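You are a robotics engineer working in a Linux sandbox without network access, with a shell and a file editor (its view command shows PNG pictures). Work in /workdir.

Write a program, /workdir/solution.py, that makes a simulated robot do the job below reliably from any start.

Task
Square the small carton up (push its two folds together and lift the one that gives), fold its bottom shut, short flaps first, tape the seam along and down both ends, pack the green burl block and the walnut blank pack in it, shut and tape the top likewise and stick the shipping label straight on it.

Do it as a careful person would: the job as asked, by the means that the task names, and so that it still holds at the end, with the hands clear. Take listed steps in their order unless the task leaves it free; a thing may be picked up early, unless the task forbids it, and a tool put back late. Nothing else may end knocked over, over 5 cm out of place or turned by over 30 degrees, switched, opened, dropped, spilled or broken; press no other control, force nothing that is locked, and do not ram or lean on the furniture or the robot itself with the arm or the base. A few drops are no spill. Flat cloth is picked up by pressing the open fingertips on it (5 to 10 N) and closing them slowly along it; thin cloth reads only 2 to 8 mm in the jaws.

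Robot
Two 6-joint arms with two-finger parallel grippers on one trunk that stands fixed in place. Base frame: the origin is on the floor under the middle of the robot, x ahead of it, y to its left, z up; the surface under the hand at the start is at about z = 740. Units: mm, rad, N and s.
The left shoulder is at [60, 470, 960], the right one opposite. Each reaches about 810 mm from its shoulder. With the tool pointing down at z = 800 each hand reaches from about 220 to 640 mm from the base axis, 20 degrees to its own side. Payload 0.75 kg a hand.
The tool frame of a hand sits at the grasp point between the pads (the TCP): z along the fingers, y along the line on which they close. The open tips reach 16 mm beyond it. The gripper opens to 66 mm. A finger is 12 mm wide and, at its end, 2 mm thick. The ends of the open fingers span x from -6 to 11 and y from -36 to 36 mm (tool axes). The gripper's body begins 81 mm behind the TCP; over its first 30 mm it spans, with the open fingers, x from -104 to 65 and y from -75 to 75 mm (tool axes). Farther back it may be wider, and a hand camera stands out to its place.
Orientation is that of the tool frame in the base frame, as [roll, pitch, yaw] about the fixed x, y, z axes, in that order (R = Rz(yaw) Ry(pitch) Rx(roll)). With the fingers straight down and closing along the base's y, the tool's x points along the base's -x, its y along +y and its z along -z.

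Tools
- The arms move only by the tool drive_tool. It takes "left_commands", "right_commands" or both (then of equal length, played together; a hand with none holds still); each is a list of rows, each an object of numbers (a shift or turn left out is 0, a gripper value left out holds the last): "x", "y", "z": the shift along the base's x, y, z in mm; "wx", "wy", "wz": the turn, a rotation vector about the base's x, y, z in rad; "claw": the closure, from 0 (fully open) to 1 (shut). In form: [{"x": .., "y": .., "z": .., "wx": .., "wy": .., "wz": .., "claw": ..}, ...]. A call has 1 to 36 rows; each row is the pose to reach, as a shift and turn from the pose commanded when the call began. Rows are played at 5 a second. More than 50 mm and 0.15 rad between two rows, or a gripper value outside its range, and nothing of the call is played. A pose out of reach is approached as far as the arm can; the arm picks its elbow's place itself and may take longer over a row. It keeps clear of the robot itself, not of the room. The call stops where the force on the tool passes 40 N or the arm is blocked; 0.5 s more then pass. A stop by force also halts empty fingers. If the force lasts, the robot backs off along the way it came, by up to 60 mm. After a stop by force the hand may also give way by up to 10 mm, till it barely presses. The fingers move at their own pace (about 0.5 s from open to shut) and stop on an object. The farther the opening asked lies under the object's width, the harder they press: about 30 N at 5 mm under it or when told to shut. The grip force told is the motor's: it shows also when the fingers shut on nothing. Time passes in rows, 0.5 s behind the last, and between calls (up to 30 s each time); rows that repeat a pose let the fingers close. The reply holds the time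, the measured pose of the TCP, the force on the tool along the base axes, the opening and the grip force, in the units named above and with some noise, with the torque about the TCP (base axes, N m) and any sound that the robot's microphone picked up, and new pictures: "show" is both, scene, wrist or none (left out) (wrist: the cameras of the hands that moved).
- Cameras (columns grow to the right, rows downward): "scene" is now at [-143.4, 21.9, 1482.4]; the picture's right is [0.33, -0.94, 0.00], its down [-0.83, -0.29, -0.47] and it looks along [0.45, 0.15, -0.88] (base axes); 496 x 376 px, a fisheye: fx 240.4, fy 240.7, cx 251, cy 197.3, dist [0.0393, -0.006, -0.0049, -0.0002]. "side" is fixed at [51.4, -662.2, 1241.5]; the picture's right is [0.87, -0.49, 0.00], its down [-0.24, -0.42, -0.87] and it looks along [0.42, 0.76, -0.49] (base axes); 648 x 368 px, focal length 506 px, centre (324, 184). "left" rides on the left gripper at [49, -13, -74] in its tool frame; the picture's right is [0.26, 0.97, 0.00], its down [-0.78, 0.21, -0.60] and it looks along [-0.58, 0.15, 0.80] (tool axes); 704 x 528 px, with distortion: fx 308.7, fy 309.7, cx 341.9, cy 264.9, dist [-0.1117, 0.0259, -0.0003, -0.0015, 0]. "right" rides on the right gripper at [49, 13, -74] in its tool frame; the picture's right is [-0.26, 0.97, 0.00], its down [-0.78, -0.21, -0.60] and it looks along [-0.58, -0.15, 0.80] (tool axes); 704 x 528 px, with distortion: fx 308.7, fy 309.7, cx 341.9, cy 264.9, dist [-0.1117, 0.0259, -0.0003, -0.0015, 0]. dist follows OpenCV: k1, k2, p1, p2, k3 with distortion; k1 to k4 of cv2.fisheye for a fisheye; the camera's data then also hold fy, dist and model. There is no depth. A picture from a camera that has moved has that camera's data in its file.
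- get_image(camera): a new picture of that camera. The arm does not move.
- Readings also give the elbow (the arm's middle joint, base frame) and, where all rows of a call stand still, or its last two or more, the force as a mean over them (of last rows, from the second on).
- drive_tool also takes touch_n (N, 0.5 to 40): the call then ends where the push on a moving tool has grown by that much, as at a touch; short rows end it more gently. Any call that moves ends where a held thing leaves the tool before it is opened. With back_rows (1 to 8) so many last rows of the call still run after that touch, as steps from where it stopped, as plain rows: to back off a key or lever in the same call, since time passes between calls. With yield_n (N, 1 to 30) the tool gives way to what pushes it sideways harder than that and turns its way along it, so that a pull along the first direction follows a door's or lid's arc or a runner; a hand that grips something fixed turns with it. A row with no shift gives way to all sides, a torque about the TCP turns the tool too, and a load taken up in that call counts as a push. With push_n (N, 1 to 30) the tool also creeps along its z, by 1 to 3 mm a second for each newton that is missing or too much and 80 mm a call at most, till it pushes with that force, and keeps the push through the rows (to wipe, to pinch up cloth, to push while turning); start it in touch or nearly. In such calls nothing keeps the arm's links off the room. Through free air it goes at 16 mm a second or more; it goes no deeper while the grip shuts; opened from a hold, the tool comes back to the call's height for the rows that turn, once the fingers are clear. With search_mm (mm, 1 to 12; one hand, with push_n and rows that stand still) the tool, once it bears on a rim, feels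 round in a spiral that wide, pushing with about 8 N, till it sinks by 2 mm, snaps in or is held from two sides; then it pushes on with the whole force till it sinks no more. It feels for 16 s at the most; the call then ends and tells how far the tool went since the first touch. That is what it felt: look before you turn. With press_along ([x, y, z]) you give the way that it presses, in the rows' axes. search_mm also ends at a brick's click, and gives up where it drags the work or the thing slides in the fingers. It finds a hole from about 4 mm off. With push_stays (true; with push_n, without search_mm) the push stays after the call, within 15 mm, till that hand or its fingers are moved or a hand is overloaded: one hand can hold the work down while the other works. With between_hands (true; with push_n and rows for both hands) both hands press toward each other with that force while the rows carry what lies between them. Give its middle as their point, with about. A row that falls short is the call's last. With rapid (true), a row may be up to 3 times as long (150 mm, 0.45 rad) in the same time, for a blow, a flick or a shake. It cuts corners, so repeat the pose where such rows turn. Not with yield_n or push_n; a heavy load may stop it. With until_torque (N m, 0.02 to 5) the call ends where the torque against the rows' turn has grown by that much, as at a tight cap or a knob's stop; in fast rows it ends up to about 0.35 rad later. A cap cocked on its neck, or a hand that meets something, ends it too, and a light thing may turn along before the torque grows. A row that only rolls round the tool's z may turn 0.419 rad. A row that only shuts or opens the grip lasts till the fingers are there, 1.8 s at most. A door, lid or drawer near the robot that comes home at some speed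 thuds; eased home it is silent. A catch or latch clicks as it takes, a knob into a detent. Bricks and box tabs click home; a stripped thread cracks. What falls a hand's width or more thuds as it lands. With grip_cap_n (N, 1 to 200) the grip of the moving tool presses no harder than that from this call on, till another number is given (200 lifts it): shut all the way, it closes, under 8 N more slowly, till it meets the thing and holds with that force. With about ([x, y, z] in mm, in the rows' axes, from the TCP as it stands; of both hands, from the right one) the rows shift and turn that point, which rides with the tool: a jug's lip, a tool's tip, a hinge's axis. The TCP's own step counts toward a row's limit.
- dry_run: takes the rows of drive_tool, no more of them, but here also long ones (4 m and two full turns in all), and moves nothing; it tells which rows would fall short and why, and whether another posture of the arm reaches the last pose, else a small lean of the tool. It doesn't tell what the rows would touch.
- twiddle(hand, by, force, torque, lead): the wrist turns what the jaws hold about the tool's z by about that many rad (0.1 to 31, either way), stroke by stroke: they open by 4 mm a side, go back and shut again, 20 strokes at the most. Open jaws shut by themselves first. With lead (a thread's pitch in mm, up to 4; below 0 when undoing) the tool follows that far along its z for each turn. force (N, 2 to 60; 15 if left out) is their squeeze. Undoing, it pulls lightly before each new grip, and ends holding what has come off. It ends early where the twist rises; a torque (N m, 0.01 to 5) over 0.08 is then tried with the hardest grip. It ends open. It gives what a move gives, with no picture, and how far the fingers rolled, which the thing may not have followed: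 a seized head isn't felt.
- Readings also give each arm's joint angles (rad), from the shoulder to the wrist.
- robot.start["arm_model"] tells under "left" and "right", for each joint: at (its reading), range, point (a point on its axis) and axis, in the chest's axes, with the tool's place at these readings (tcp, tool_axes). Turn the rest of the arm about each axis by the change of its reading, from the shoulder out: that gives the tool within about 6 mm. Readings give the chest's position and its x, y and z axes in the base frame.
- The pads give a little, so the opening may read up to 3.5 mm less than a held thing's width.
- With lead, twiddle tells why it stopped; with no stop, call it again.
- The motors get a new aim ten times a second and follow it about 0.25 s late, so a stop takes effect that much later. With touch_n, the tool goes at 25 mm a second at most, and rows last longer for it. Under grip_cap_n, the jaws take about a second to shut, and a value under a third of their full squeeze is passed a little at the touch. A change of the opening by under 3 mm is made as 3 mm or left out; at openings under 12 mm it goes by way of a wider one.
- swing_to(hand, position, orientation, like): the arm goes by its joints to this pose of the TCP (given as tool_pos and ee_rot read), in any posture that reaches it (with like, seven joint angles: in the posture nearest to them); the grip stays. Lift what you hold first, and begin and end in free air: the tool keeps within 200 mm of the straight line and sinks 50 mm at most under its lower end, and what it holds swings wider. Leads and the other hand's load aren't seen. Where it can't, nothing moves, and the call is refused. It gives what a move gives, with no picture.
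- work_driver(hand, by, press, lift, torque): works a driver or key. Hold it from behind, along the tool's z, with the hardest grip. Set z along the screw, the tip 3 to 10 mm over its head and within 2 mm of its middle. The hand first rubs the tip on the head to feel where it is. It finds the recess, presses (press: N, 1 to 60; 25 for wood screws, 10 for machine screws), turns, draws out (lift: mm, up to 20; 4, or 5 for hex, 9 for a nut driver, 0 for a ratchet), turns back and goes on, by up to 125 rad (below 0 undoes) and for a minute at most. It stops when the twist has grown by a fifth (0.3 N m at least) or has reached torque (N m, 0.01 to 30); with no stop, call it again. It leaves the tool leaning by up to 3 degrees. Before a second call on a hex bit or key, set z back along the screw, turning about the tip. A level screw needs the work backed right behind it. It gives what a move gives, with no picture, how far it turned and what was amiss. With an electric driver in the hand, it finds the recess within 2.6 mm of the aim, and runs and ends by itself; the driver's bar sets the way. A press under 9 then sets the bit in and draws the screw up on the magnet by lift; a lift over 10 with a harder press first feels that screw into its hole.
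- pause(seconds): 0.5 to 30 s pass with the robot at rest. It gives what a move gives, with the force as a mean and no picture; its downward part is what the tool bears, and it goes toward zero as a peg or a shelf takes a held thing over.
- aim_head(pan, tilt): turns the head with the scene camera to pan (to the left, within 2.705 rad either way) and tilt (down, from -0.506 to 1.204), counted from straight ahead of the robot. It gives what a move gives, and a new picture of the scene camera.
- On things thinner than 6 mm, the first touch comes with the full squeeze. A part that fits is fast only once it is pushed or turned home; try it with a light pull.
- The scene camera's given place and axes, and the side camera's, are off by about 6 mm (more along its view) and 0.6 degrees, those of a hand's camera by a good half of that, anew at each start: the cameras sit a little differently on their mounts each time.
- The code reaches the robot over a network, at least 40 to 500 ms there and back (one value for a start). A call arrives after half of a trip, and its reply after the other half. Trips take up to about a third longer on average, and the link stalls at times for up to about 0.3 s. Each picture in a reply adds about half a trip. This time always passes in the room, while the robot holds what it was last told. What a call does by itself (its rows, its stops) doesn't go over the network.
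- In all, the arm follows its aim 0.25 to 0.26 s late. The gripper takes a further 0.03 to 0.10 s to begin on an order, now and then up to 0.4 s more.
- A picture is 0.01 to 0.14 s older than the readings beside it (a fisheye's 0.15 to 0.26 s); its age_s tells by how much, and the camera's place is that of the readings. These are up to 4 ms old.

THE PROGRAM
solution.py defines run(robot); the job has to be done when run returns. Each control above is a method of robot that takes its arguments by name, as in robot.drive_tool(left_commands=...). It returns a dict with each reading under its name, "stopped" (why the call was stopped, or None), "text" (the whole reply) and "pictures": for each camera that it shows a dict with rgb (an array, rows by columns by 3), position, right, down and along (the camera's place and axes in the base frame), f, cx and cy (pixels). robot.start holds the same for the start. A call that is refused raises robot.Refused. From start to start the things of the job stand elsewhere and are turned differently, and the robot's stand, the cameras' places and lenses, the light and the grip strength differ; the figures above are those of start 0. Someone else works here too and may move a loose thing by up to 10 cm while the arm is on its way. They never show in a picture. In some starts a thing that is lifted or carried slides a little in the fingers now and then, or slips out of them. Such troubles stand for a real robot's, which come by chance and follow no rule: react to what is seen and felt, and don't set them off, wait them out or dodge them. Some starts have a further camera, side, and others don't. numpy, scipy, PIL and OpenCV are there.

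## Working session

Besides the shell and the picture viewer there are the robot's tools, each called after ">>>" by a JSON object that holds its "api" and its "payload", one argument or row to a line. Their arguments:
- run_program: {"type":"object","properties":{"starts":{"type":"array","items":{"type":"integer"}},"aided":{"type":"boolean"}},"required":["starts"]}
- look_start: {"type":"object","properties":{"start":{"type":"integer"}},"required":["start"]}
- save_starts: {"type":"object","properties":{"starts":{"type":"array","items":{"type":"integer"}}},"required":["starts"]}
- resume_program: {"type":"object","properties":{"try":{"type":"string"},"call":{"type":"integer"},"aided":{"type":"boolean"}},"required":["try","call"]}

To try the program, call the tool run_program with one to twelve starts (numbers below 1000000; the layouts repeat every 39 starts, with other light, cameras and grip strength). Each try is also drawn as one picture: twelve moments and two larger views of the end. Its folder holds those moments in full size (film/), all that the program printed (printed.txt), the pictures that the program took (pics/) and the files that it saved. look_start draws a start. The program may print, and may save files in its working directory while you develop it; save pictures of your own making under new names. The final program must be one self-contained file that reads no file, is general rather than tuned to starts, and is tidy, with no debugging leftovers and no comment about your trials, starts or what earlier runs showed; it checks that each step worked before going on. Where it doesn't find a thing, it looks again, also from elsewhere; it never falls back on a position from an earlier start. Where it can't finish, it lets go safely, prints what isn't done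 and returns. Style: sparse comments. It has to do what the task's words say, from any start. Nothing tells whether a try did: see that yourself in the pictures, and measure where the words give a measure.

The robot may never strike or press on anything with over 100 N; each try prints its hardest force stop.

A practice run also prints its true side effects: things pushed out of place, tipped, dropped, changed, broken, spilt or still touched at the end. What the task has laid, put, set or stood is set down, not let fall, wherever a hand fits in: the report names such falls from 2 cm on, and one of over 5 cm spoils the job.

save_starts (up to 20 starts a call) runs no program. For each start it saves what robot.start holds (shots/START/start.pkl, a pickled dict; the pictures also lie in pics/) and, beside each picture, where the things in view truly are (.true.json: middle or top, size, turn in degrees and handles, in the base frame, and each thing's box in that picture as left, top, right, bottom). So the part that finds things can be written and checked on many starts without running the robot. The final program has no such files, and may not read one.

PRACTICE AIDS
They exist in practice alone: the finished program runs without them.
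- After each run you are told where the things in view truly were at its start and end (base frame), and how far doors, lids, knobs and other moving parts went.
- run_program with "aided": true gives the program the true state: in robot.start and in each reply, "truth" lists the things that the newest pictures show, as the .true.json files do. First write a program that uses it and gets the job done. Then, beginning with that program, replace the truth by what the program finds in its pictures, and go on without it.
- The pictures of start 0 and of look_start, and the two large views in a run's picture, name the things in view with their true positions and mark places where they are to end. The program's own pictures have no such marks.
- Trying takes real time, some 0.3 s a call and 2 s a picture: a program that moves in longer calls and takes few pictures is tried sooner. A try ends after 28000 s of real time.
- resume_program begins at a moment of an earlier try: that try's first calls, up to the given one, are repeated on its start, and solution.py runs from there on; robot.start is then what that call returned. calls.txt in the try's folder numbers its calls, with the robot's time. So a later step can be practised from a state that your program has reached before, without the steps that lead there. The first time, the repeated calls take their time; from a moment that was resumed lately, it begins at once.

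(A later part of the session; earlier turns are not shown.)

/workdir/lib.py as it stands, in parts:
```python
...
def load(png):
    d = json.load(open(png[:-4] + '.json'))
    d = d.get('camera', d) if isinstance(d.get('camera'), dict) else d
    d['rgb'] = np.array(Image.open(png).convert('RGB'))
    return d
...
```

View /workdir/runs/101_start1054/film.png

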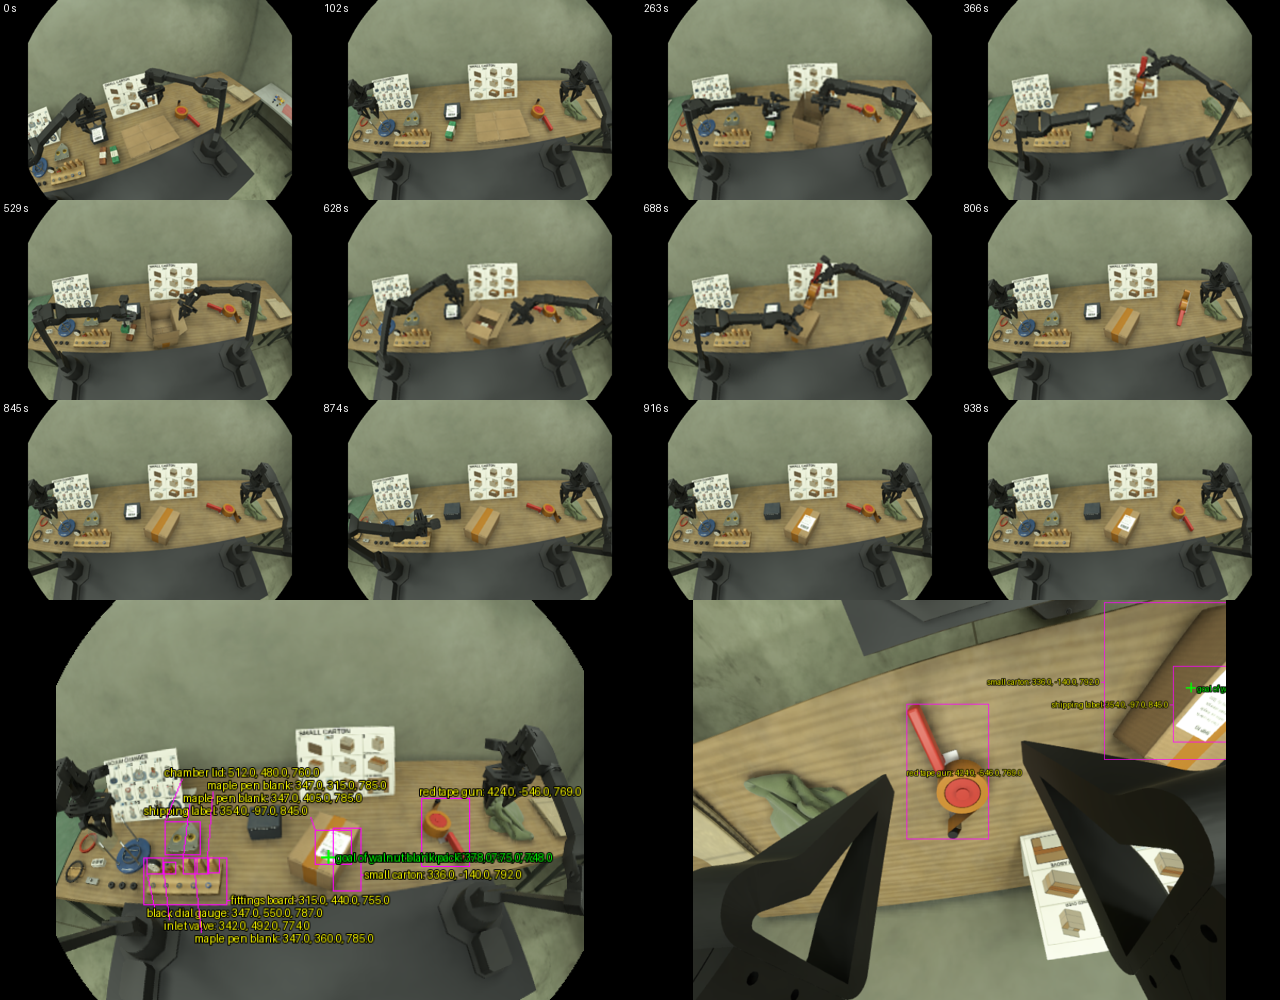

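```bash
cd /workdir && cat rl.py | head -80; head -30 runs/101_start1088/calls.txt; ls runs/101_start1088/pics | grep png | tr '\n' ' '; cat runs/101_start1088/pics/$(ls runs/101_start1088/pics | grep json | tail -1); cmp solution.py runs/101_start1088/solution.py
```

```text
"""Replay a run's pictures with its calibration: views(run, cam) yields (call, view, truth, rig)."""
from plib import *
def views(run, cam, lo=0, hi=9999):
    d = sorted(glob.glob('/workdir/runs/%s*/' % run), key=len)[0]
    S = pickle.load(open(sorted(glob.glob(d + 'state_*.pkl'))[-1], 'rb'))
    for f, e, last, seen, mem in frames(run, cam):
        if lo <= e['n'] <= hi:
            rig = Rig(Fake(last)); errors.update(S['errors']); eyes = Eyes.__new__(Eyes); eyes.__dict__.update(S["eyes"], rig=rig, head_known=True)
            pic = {**e['pics'][cam], 'rgb': np.array(Image.open(f).convert('RGB'))}; rig.picture = lambda n: pic
            yield e['n'], eyes.view(pic) if cam == 'scene' else View(pic) if cam == 'side' else eyes.hand_view(getattr(rig, cam)), {**mem, **seen}, rig
def over(v, edges=(), solids=None, sc=1):
    rgb = v.rgb.copy(); im = Image.fromarray(rgb).resize((int(rgb.shape[1]*sc), int(rgb.shape[0]*sc))); dr = ImageDraw.Draw(im)
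    if len(edges):
        if solids is not None: edges = edges[~screened(v.T[:3, 3], edges.mean(1), solids)]
        for a, b in (v.project(edges)+.5)*sc: dr.line([*(a*.8+b*.2), *(a*.2+b*.8)], fill=(0, 255, 255))
    return im
def sheet(ims, cols, out='v/m.png'):
    w, h = max(i.width for i in ims), max(i.height for i in ims); M = Image.new('RGB', (w*cols, h*math.ceil(len(ims)/cols)))
    for k, im in enumerate(ims): M.paste(im, (w*(k%cols), h*(k//cols)))
    M.save(out)
def tag(im, s): ImageDraw.Draw(im).text((3, 3), str(s), fill=(255, 255, 0)); return im
1 0.2 s get_image
2 0.6 s get_image
3 5.6 s drive_tool
4 6.6 s swing_to
5 7.6 s swing_to
6 9.0 s aim_head
7 10.8 s aim_head
8 11.2 s get_image
9 11.8 s get_image
10 12.7 s get_image
11 13.3 s get_image
12 20.0 s drive_tool
13 20.3 s get_image
14 22.7 s drive_tool
15 22.9 s get_image
16 25.9 s drive_tool
17 26.2 s get_image
18 29.5 s drive_tool
19 29.8 s get_image
20 33.4 s drive_tool
21 33.6 s get_image
22 40.7 s drive_tool
23 46.0 s drive_tool
24 46.3 s get_image
25 50.3 s drive_tool
26 50.5 s get_image
27 53.0 s drive_tool
28 53.3 s get_image
29 57.6 s drive_tool
30 57.9 s get_image
000_left.png 000_right.png 000_scene.png 000_side.png 001_left.png 002_right.png 007_scene.png 008_scene.png 009_scene.png 010_scene.png 011_scene.png 012_scene.png 015_left.png 017_left.png 020_left.png 022_left.png 025_left.png 030_right.png 032_right.png 035_right.png 037_right.png 040_right.png 043_scene.png 044_scene.png 047_left.png 057_scene.png 060_left.png 064_left.png 068_scene.png 079_scene.png 080_scene.png 081_scene.png 082_scene.png 083_scene.png 085_right.png 094_scene.png 095_scene.png 105_scene.png 106_scene.png 116_scene.png 117_scene.png 136_scene.png 160_scene.png 170_scene.png 175_scene.png 177_scene.png 180_scene.png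 189_scene.png 194_scene.png 202_scene.png 203_scene.png 204_scene.png 206_right.png 212_left.png 221_left.png 223_left.png 230_left.png 260_scene.png 261_scene.png 263_right.png 273_scene.png 282_scene.png 286_scene.png 292_scene.png 293_scene.png 296_left.png 299_left.png 303_scene.png 311_scene.png 312_scene.png 315_left.png 318_scene.png 323_left.png 327_scene.png 336_scene.png 339_scene.png 346_scene.png 356_scene.png 363_scene.png 368_scene.png 376_scene.png 377_scene.png 378_scene.png 380_right.png 386_left.png 393_left.png 395_left.png 403_left.png 432_scene.png 433_scene.png 435_right.png 437_scene.png 438_scene.png 444_scene.png 466_scene.png 467_scene.png 468_scene.png 469_scene.png 471_right.png 478_scene.png {"position": [-122.8, -8.3, 1503.6], "right": [-0.0988, -0.9951, 0.0], "down": [-0.7146, 0.0709, -0.696], "along": [0.6926, -0.0688, -0.7181], "f": 240.4, "cx": 251.0, "cy": 197.3, "fy": 240.7, "dist": [0.0393, -0.006, -0.0049, -0.0002], "model": "fisheye", "age_s": 0.198}
```

```bash
cd /workdir && cat > q101.py <<'E'
import glob, json, math, numpy as np, cv2
from PIL import Image, ImageDraw
def proj(m, P):
    R=np.array([m['right'],m['down'],m['along']]); p=(np.array(P,float)-m['position'])@R.T
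    K=np.array([[m['f'],0,m['cx']],[0,m.get('fy',m['f']),m['cy']],[0,0,1.]])
    return cv2.fisheye.projectPoints(p.reshape(-1,1,3),np.zeros(3),np.zeros(3),K,np.array(m['dist']))[0].ravel()
ims=[]
for d in sorted(glob.glob('runs/101_*')):
    f=sorted(glob.glob(d+'/pics/*_scene.png'))[-1]; m=json.load(open(f[:-3]+'json'))
    u,v=proj(m,[350,-60,800]); im=Image.open(f).convert('RGB').crop((int(u)-80,int(v)-60,int(u)+80,int(v)+60)).resize((480,360),Image.LANCZOS)
    ImageDraw.Draw(im).text((3,3),d[-4:],fill=(255,255,0)); ims.append(im)
M=Image.new('RGB',(1920,1080))
for k,im in enumerate(ims): M.paste(im,(480*(k%4),360*(k//4)))
M.save('v/end101.png')
E
python3 q101.py; grep -v -E "s (get_image|drive_tool|swing_to|aim_head|pause|dry_run)$" runs/101_*/calls.txt | head -40
```

```text
(no output)
```

View /workdir/v/end101.png

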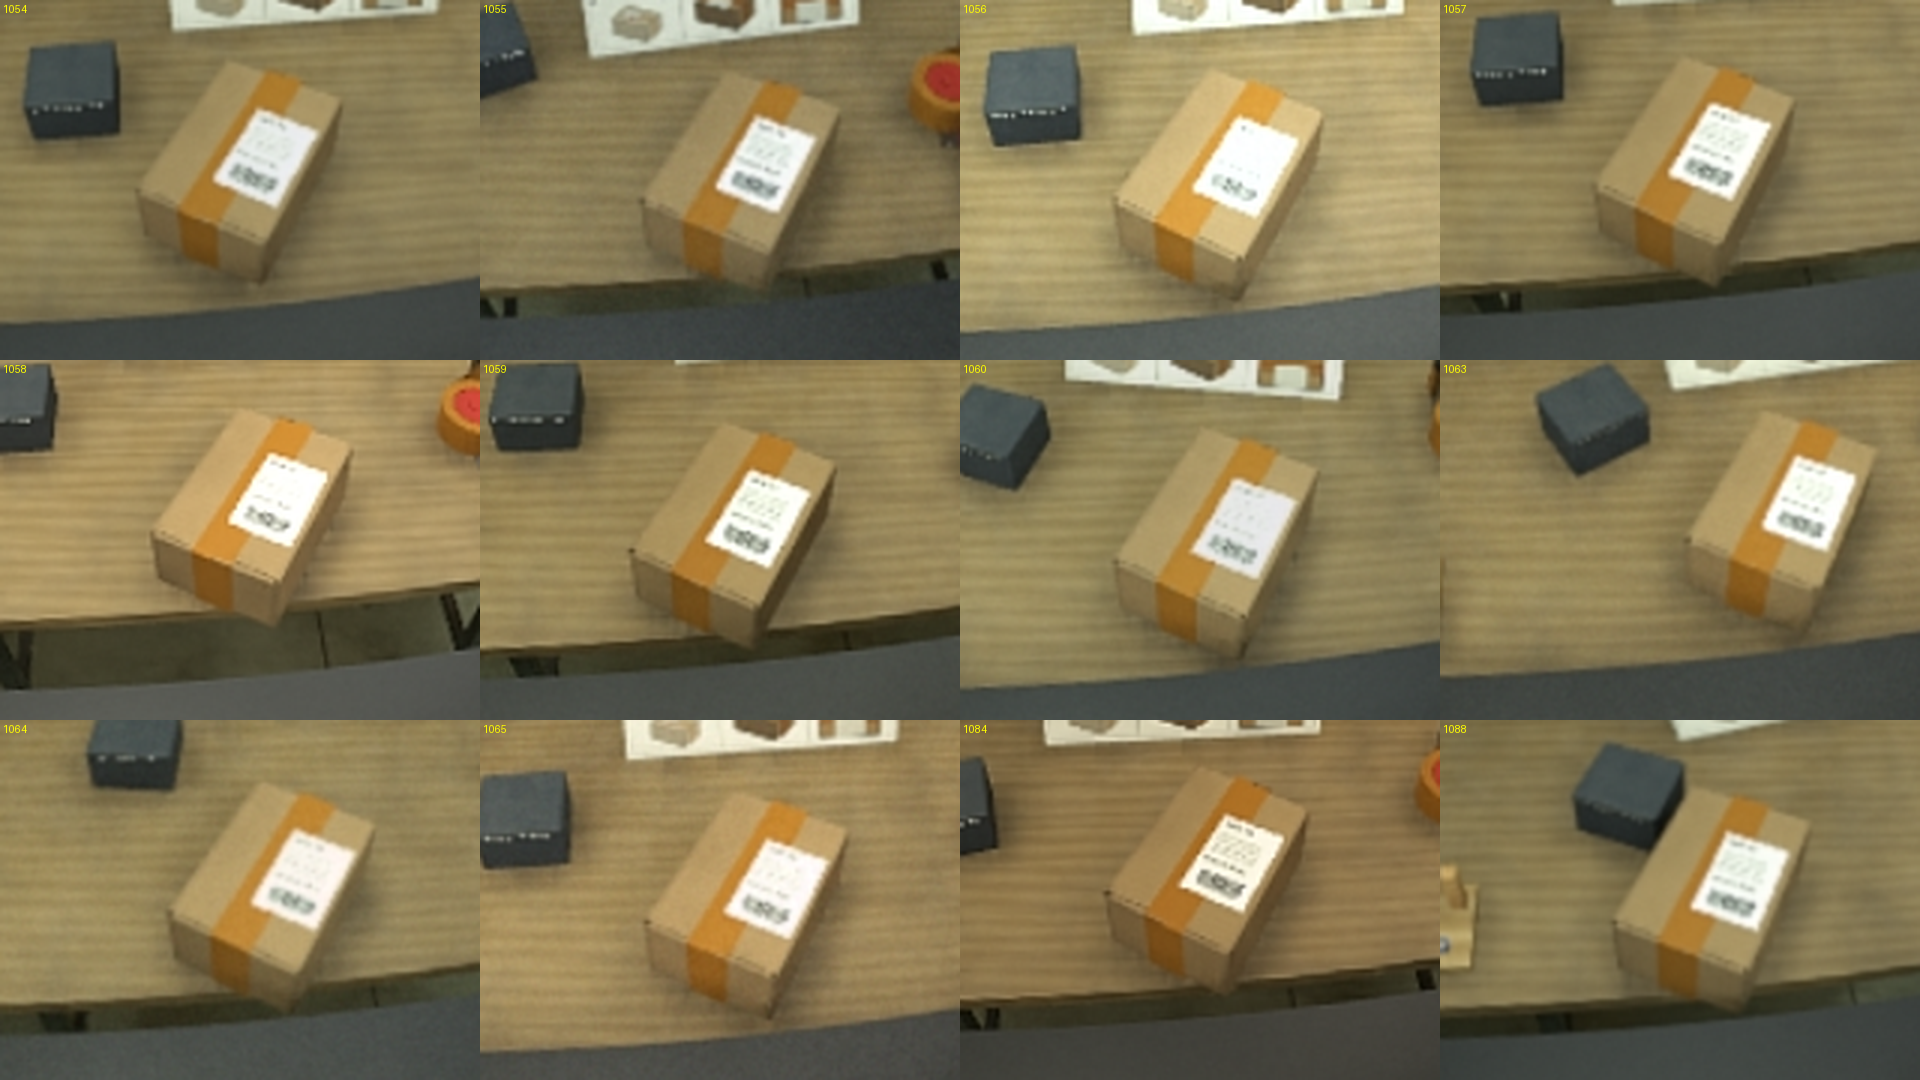

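```bash
cd /workdir && for d in runs/101_*; do echo $d $(tail -1 $d/calls.txt) R: $(ls $d/pics | grep _right.png | sed 's/_right.png//' | tr '\n' ' ') " L:" $(ls $d/pics | grep _left.png | sed 's/_left.png//' | tr '\n' ' ') side: $(ls $d/pics | grep -c _side.png); done; grep -n "^def \|^class \|    def " solution.py | sed -n 100,260p
```

```text
runs/101_start1054 447 937.6 s get_image R: 000 002 030 032 035 037 040 071 185 245 339 400 410 421 431 442 478  L: 000 001 015 017 020 022 025 047 051 192 203 205 212 278 281 295 298 345 356 358 367 side: 1
runs/101_start1055 397 822.6 s get_image R: 000 002 030 032 035 037 040 049 168 232 335 394 431  L: 000 001 014 017 020 022 025 175 188 191 197 265 268 283 292 295 341 354 357 363 side: 1
runs/101_start1056 414 898.5 s get_image R: 000 002 030 032 035 037 040 074 185 245 352 411 447  L: 000 001 015 017 020 022 025 047 051 192 203 205 212 287 290 305 313 358 369 371 377 side: 1
runs/101_start1057 398 860.0 s get_image R: 000 002 030 032 035 037 040 070 182 243 337 394 431  L: 000 001 015 017 020 022 025 047 051 189 200 202 209 277 280 294 297 343 353 355 363 side: 1
runs/101_start1058 394 820.4 s get_image R: 000 002 030 032 035 037 040 049 170 233 330 389 426  L: 000 001 015 017 020 022 025 177 188 190 198 258 261 275 284 290 336 347 350 357 side: 1
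runs/101_start1059 417 955.3 s get_image R: 000 002 030 032 035 037 040 073 197 260 351 411 447  L: 000 001 015 017 020 022 025 047 051 203 215 217 225 286 289 304 312 357 367 369 379 side: 1
runs/101_start1060 391 880.2 s get_image R: 000 002 030 032 035 037 040 074 188 244 332 387 424  L: 000 001 015 017 020 022 025 049 053 195 203 205 212 269 272 286 292 338 347 349 357 side: 1
runs/101_start1063 415 949.6 s get_image R: 000 002 030 032 035 037 040 098 206 262 348 403 447  L: 000 001 015 017 020 022 025 047 057 064 075 079 212 222 224 230 287 290 305 308 354 363 365 373 side: 1
runs/101_start1064 382 833.8 s get_image R: 000 002 030 032 035 037 040 049 175 233 321 377 414  L: 000 001 015 017 020 022 025 182 190 192 200 258 261 275 281 327 335 337 345 side: 1
runs/101_start1065 411 860.6 s get_image R: 000 002 030 032 035 037 040 073 198 258 349 406 442  L: 000 001 015 017 020 022 025 046 050 204 214 216 223 284 287 302 310 355 364 366 374 side: 1
runs/101_start1084 384 829.4 s get_image R: 000 002 030 032 035 037 040 049 167 226 322 380 417  L: 000 001 014 017 020 022 025 174 183 185 193 252 255 270 279 282 328 337 339 347 side: 1
runs/101_start1088 440 1051.9 s get_image R: 000 002 030 032 035 037 040 085 206 263 380 435 471  L: 000 001 015 017 020 022 025 047 060 064 212 221 223 230 296 299 315 323 386 393 395 403 side: 1
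776:def match(view, z, area, turns, marks, pad=70):
785:        def mean(m, points):
795:def find_table_edge(view):
801:def block_model(name):
806:    def edges(T):
810:    def gate(a, b):
816:def label_model():
820:def gun_model():
821:    def edges(T):
830:def untaped(a, b):
834:def card_colour(a, b):
838:def seam_model():
839:    def edges(T):
846:def flat_model():
855:def finger_model(side):
863:def fit_level(view, model, guess, z, least, spread=(5, 5, 5)):
868:def find_block(view, name, floor, area=((200, 640), (-350, 520))):
877:def block_colour(name):
882:def block_seen_at(view, name, A):
889:def block_held(view, name, A, width):
895:def block_inside(view, name, B):
900:def find_label(view):
910:def prism(points, *heights):
923:def gun_cover(view, A, colours):
938:def gun_colours(view):
945:def climb(score, x, steps):
954:def find_gun(view):
960:    def at(x, rest):
963:    def gain(rest):
979:def gun_seen_at(view, A):
984:def tape_shares(view, box):
991:def find_flat(view):
1003:def find_carton(view, box, spread=(16, 16, 6), walls=8, flaps=8):
1011:def find_seam(view, B):
1018:def drum(T, centre, r, eye, n):
1026:def sight_gun(view, T, box):
1030:    def model(x):
1036:    def gate(a, b):
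1039:    def cover(x):
1051:def table_shade(view):
1059:class Eyes:
1060:    def __init__(self, rig):
1065:    def view(self, picture):
1082:    def hand_view(self, arm):
1096:    def held_gun(self, T, box, anew):
1103:    def calibrate_head(self, picture):
1108:        def gate(a, b):
1115:    def calibrate_arm(self, side, views, marks):
1117:        def tool(view, x):
1120:        def misses(x):
1152:def tilted(side, tilt, turn=0):
1158:def leaning(toward, tilt, camera=-X):
1163:def tip(p, R, offset=(0, 0, 16)):
1167:def clearance(path, boxes, parts=HULL[HULL[:, 2] < -70]):
1174:def best(choices, score, enough=0.2):
1184:def comfort(paths, boxes=()):
1189:def easiest(side, paths, boxes=()):
1193:def rest(rig, *arms):
1197:def approach(rig, paths, opening):
1206:def check_grip(arm, low, high, what):
1212:def grasp(rig, arm, T, *width, opening=None):
1221:def gazes(side, p, boxes):
1233:def drag_paths(C, D, places, boxes, over):
1236:    def choices(side, points, tilts):
1246:def press_along(rig, paths, over=60):
1254:def drag(rig, C, D, places, boxes, over=60):
1263:def fold_at(deg):
1270:def left_stop(C, y, z, tilt=49, side=1):
1274:def crack_open(rig, C, height):
1279:    def left(y, z):
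1282:    def right(y, z, angle=0):
1285:    def places():
1310:def fork(C, deg, width=40, back=0):
1318:def raise_walls(rig, C, angle):
1342:def overbend(rig, C, seconds):
1354:def tumble_paths(start, end, width, top, angles, tilts, aside=0):
1363:def tumble(rig, *plan, squeeze=16):
1382:def on_flap(B, out, deg, r, off=0.0):
1390:def sliding(A, B):
1394:def flap_grip(stations, angle):
1402:def take_flap(rig, stations, angle):
1412:def slide(rig, G, B):
1418:def release_flap(rig):
1424:def flap_paths(B, left, steps, width, pad=1, slants=(0, 15, -15, 28, -28), shift=0):
1442:def spread_paths(B):
1447:def short_paths(B):
1454:def long_paths(B, flare):
1459:def spread_flaps(rig, B):
1465:def fold_short_flaps(rig, B, seconds):
1476:def fold_long_flaps(rig, B, flare):
1482:def straddling(B):
1490:def straddle(rig, B):
1503:def block_grip(lean=28, along=-30):
1508:def at_block(A, boxes, tried=(), holds=LIFTING):
1510:    def score(path):
1518:def draw_block(rig, path, shift):
1526:def packing(B, floor):
1533:def lift_block(rig, path):
1540:def put_block(rig, path):
1557:def upright(A):
1561:def turnings(A, B):
1571:def rollings(A):
1582:def pullings(A, B):
1592:def gun_move(A, B, carton, by_handle):
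1597:    def score(way):
1605:def pull_gun(rig, way):
1609:def turn_gun(rig, way):
1617:def raising(A, G=GUN_GRIP):
1626:def parking(view, A, C):
1633:    def score(B):
1645:def hold_gun(arm, G):
1649:def take_gun(rig, way):
1659:def put_gun(rig, A, G):
1671:def gun_at(B, x, z, lean, y=0.0):
1677:def taping(B):
1682:def press_roller(rig, way, force):
1697:def tape_seam(rig, B, G, sight):
1704:    def at(x, z, lean):
1707:    def correct():
1714:    def seat(x, z, lean, effort):
1751:def behind(B):
1760:def label_paths(A, P, feeder, carton):
1762:    def ways(turn, pitch):
1776:def take_label(rig, path):
1785:def thumb(P, x, z=0.0):
1791:def lay_label(rig, path, P):
1805:def press_label(rig, P):
1820:def near(A, B, mm, deg):
1824:def flare(box):
1828:def footprint(T, half):
1832:def block_box(name, A):
1837:class Job:
1838:    def __init__(self, robot):
1846:    def held(self):
1849:    def steps(self):
1863:    def attempt(self, step):
1872:    def back_off(self):
1884:    def persist(self, arm, action):
1897:    def turn_head(self, pan, tilt):
1900:    def find(self, what, finder):
1916:    def see(self, *guesses, **spread):
1918:        def finder(view):
1929:    def keep(self, box):
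1933:    def see_flat(self):
1937:    def see_blocks(self):
1941:        def finder(view):
1955:    def things(self, *but):
1959:    def left_limit(self, name):
1964:    def survey(self):
1985:    def make_room(self):
1994:    def hover(self, arm, finder, planner, checker):
2008:    def see_gun(self):
2012:        def finder(view):
2026:    def move_gun(self, goal):
2029:        def plan(A):
2032:        def move():
2047:    def clear_blocks(self):
2066:    def label_gap(self, name, A, path=None):
2071:    def hover_at_block(self, name, holds, *boxes):
2072:        def planner(A):
2079:    def draw_out(self, name):
```

```bash
cd /workdir && tail -150 solution.py
```

```text
        far_end = tape_shares(self.eyes.hand_view(rig.right), self.box)[0]
        rest(rig, rig.right)
        return far_end > 0.8

    def sight(self, T, anew=False):
        T = self.eyes.held_gun(T, self.box, anew)
        if T is not None:
            self.gun_grip = inv(T) @ self.rig.right.read
        return T

    def lead(self, G, spot):
        """Slide the carton by its flap till it is seen at the spot; returns the grip as it then is."""
        for _ in range(3):
            slide(self.rig, G, spot)
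            box = self.see(Carton.at(self.box.stance, spot, self.box.flaps))
            G = inv(box.rim) @ self.rig.right.goal
            if near(box.rim, spot, 8, 3):
                break
        return G

    def fetch_gun(self):
        """Ends with the gun hanging over the carton's far end."""
        rig, gun = self.rig, self.see_gun()
        if not near(gun, self.parking, 50, 20) or ease("right", raising(gun))[0] < 0:
            self.move_gun(self.parking)
        ready = posture("right", *taping(self.see(self.box, spread=(6, 6, 3), flaps=2).rim))
        self.gun_grip = GUN_GRIP
        take_gun(rig, raising(self.hover(rig.right, self.see_gun, raising, gun_seen_at)))
        rig.travel({rig.right: ready})

    def lay_gun_down(self):
        if self.rig.right.weight:
            put_gun(self.rig, self.parking, self.gun_grip)

    def look_inside(self):
        """A block that has slipped may have fallen into the carton."""
        rig, B = self.rig, self.box.rim
        rig.travel({rig.right: B @ pose((-50, 0, 160), DOWN)}, {rig.right: 66})
        view = self.eyes.hand_view(rig.right)
        self.packed += [name for name in BLOCKS if name not in self.packed and block_inside(view, name, B)]
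        rest(rig, rig.right)

    def pack(self):
        rig, box = self.rig, self.box
        aside = self.rim_at(self.tumbled.base[0, 3], -180, 0)
        if self.tries:
            box = self.see(box, flaps=20)
            if self.held:
                self.snags += 1
                self.lead(take_flap(rig, [box.rim, aside], box.flaps[0]), aside)
                release_flap(rig)
                self.put_back()
                box = self.see(self.box)
            self.look_inside()
        if box.flaps[::2].max() > -25:
            spread_flaps(rig, box.rim)
            box = self.see(Carton.at(box.stance, box.base, (-50, 0, -50, 0)))
        rest(rig, rig.left)

        def suits(B):
            walls = footprint(B, vec(LONG / 2 + CARD, SHORT / 2 + CARD, LABEL_Z - B[2, 3]))
            return min(comfort({"left": packing(B, TABLE)}), *(outside(walls, *part).min() / 50 for part in self.feeder))

        spot = best((self.rim_at(x, y, yaw) for x in (min(self.x, 365), 345, 325) for y in (-70, -50, -90) for yaw in (3, 15, -9)), suits)
        G = take_flap(rig, [box.rim, aside, spot, aside, self.top_spot()], box.flaps[0])
        slide(rig, G, aside)
        while len(self.packed) < len(BLOCKS):
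            self.keep(Carton.at(box.stance, aside, box.flaps))
            self.see_blocks()
            self.fetch(self.piled or next(iter(self.blocks)))
            name, floor = self.held, TABLE + CARD + sum(BLOCKS[name][0][2] for name in self.packed)
            if clearance([rig.left.goal] * 2, [Carton.at(box.stance, spot, box.flaps).bounds()], rig.left.hull) < 15:
                rig.travel({rig.left: posture("left", *packing(spot, floor))})
            G = self.lead(G, spot)
            put_block(rig, packing(self.box.rim @ pose((0, 0, -6, 6, 0)[self.snags] * Y), floor))
            self.packed.append(name)
            self.blocks.pop(name, None)
            rest(rig, rig.left)
            slide(rig, G, aside)
        self.lead(G, self.top_spot())
        release_flap(rig)
        self.see(self.box, spread=(8, 8, 4))

    def label_ways(self, B):
        return label_paths(self.label, B @ LABEL_SPOT, self.feeder, Carton.at(self.box.stance, B, SHUT).bounds())

    def fetch_label(self):
        rig, L = self.rig, self.rig.left
        self.label = self.find("the label", find_label)
        for _ in range(2):
            if self.label_ways(self.box.rim)[0] < 0.08:
                spots = (shifted(self.top_spot(), -d * Y) for d in (0, 45, 75, 100))
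                self.shove(best(spots, lambda B: min(self.label_ways(shifted(B, d * Y))[0] for d in (0, 20)), 0.1))
        take = self.label_ways(self.box.rim)[1]
        self.way_back = take[4:1:-2]
        take_label(rig, take)
        rig.go(L, *L.away(130 * Y - 40 * X))
        if self.label_at(self.eyes.view(rig.picture("scene")), self.label) is not None:
            L.carry()
            raise Failed("the label stayed on the feeder")

    def stick_label(self):
        rig = self.rig
        P = self.see(self.box, flaps=2).rim @ LABEL_SPOT
        if self.tries and not rig.left.weight and self.label_at(self.eyes.view(rig.picture("scene")), P) is not None:
            rig.travel({rig.right: thumb(P, 42, 40)}, {rig.right: 44})
        else:
            if not rig.left.weight:
                self.fetch_label()
            P = self.box.rim @ LABEL_SPOT
            lay_label(rig, self.label_ways(self.box.rim)[2], P)
        press_label(rig, P)
        rest(rig)
        P = self.see(self.box, flaps=2).rim @ LABEL_SPOT
        A = self.find("the label on the carton", lambda view: self.label_at(view, P))
        if not near(A, P, 25, 8):
            raise Failed("the label lies askew")

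    @staticmethod
    def label_at(view, P):
        A = fit_level(view, label_model(), (*P[:2, 3], heading(P)), P[2, 3], 0.4, (8, 8, 6))
        return A if A is not None and view.shows(on(A, grid((-52, 0, 20, 52), (-32, 0, 32))), white) > 0.4 else None

    def tidy_up(self):
        self.move_gun(self.gun_home)

    def put_back(self):
        """Put what the left hand still holds back where it came from."""
        rig, L = self.rig, self.rig.left
        if L.weight:
            over, down = self.way_back[:2]
            rig.travel({L: posture("left", over, down)})
            rig.go(L, down, speed=60)
            L.carry()
            rig.go(L, down, down, down @ pose(-60 * Z), opening=60)
            rest(rig)


def run(robot):
    job = Job(robot)
    steps = job.steps()
    for k, (name, step) in enumerate(steps):
        try:
            job.attempt(step)
        except Failed as why:
            with suppress(Failed):
                job.put_back()
            print(f"Stopped because {why}. Not done: {', '.join(name for name, _ in steps[k:])}.")
            return
    print("The carton is packed, taped and labelled.")
```

```bash
cd /workdir && cat > q102.py <<'E'
import glob, sys
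from PIL import Image, ImageDraw
runs=sorted(glob.glob('runs/101_*'))
for part in (0,1):
    rows=[]
    for d in runs[6*part:6*part+6]:
        fs=[f for f in sorted(glob.glob(d+'/pics/*_right.png')) if int(f.split('/')[-1][:3])>110]
        rows.append((d,fs))
    W=max(len(r[1]) for r in rows); w,h=(240,180) if W>6 else (352,264)
    M=Image.new('RGB',(w*W,h*6))
    for j,(d,fs) in enumerate(rows):
        for i,f in enumerate(fs):
            im=Image.open(f).convert('RGB').resize((w,h)); ImageDraw.Draw(im).text((3,3),d[-4:]+' '+f.split('/')[-1][:3],fill=(255,255,0)); M.paste(im,(w*i,h*j))
    M.save(f'v/r101_{part}.png')
E
python3 q102.py; sed -n 2180,2242p solution.py
```

```text
    def shut_top(self):
        self.shut(self.top_spot())

    def see_flaps(self):
        stages = (-25, 0), (0, 85), (50, 85), (90, 90)
        return self.see(*(Carton.at(self.box.stance, self.box.base, 2 * stage) for stage in stages), flaps=18)

    def shut(self, spot):
        """Ends with the left hand holding both long flaps down."""
        rig, box = self.rig, self.box
        self.spot = spot
        if self.tries:
            box = self.see_flaps()
            if box.flaps[::2].min() > 30 and not near(box.rim, spot, 22, 8):
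                box = self.shove(spot)
        if box.flaps[::2].max() < 30:
            if not near(box.rim, spot, 18, 6) or comfort(short_paths(box.rim)) < 0:
                self.lead(take_flap(rig, [box.rim, spot], box.flaps[0]), spot)
                release_flap(rig)
                box = self.see(self.box, spread=(8, 8, 4))
            fold_short_flaps(rig, box.rim, 12 + 4 * self.tries)
            approach(rig, long_paths(box.rim, flare(box)), 30)
            box = self.see(Carton.at(box.stance, box.base, (box.flaps[0], 88, box.flaps[2], 88)), spread=(8, 8, 4))
            if box.flaps[1::2].min() < 76:
                raise Failed("the short flaps sprang back")
        if box.flaps[::2].min() < 80:
            fold_long_flaps(rig, box.rim, flare(box))
            self.see(Carton.at(box.stance, box.base, SHUT), spread=(8, 8, 4), flaps=2)
        straddle(rig, self.box.rim)
        rest(rig, rig.right)

    def tape(self):
        rig = self.rig
        if self.tries:
            self.lay_gun_down()
            with suppress(Failed):
                self.move_gun(self.parking)
            if self.see_flaps().flaps.min() > 75 and self.taped():
                return
            self.shut(self.spot)
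        self.persist(rig.right, self.fetch_gun)
        T = self.sight(rig.right.read @ inv(GUN_GRIP), anew=True)
        if T is None or np.any(np.greater(gap(self.gun_grip, GUN_GRIP), (40, 0.28))):
            raise Failed("the tape gun has shifted in the hand")
        tape_seam(rig, self.box.rim, inv(T) @ rig.right.goal, self.sight)
        self.lay_gun_down()
        rest(rig, rig.left)
        self.see(self.box, flaps=2)
        if not self.taped():
            raise Failed("the tape doesn't cover the seam and both ends")

    def taped(self):
        """The head sees the seam and the near end; the right hand looks at the far end."""
        rig = self.rig
        _, seam, near_end = tape_shares(self.eyes.view(rig.picture("scene")), self.box)
        if seam < 0.92 or near_end < 0.8:
            return False
        rig.travel({rig.right: behind(self.box.rim)}, {rig.right: 66})
        far_end = tape_shares(self.eyes.hand_view(rig.right), self.box)[0]
        rest(rig, rig.right)
        return far_end > 0.8
```

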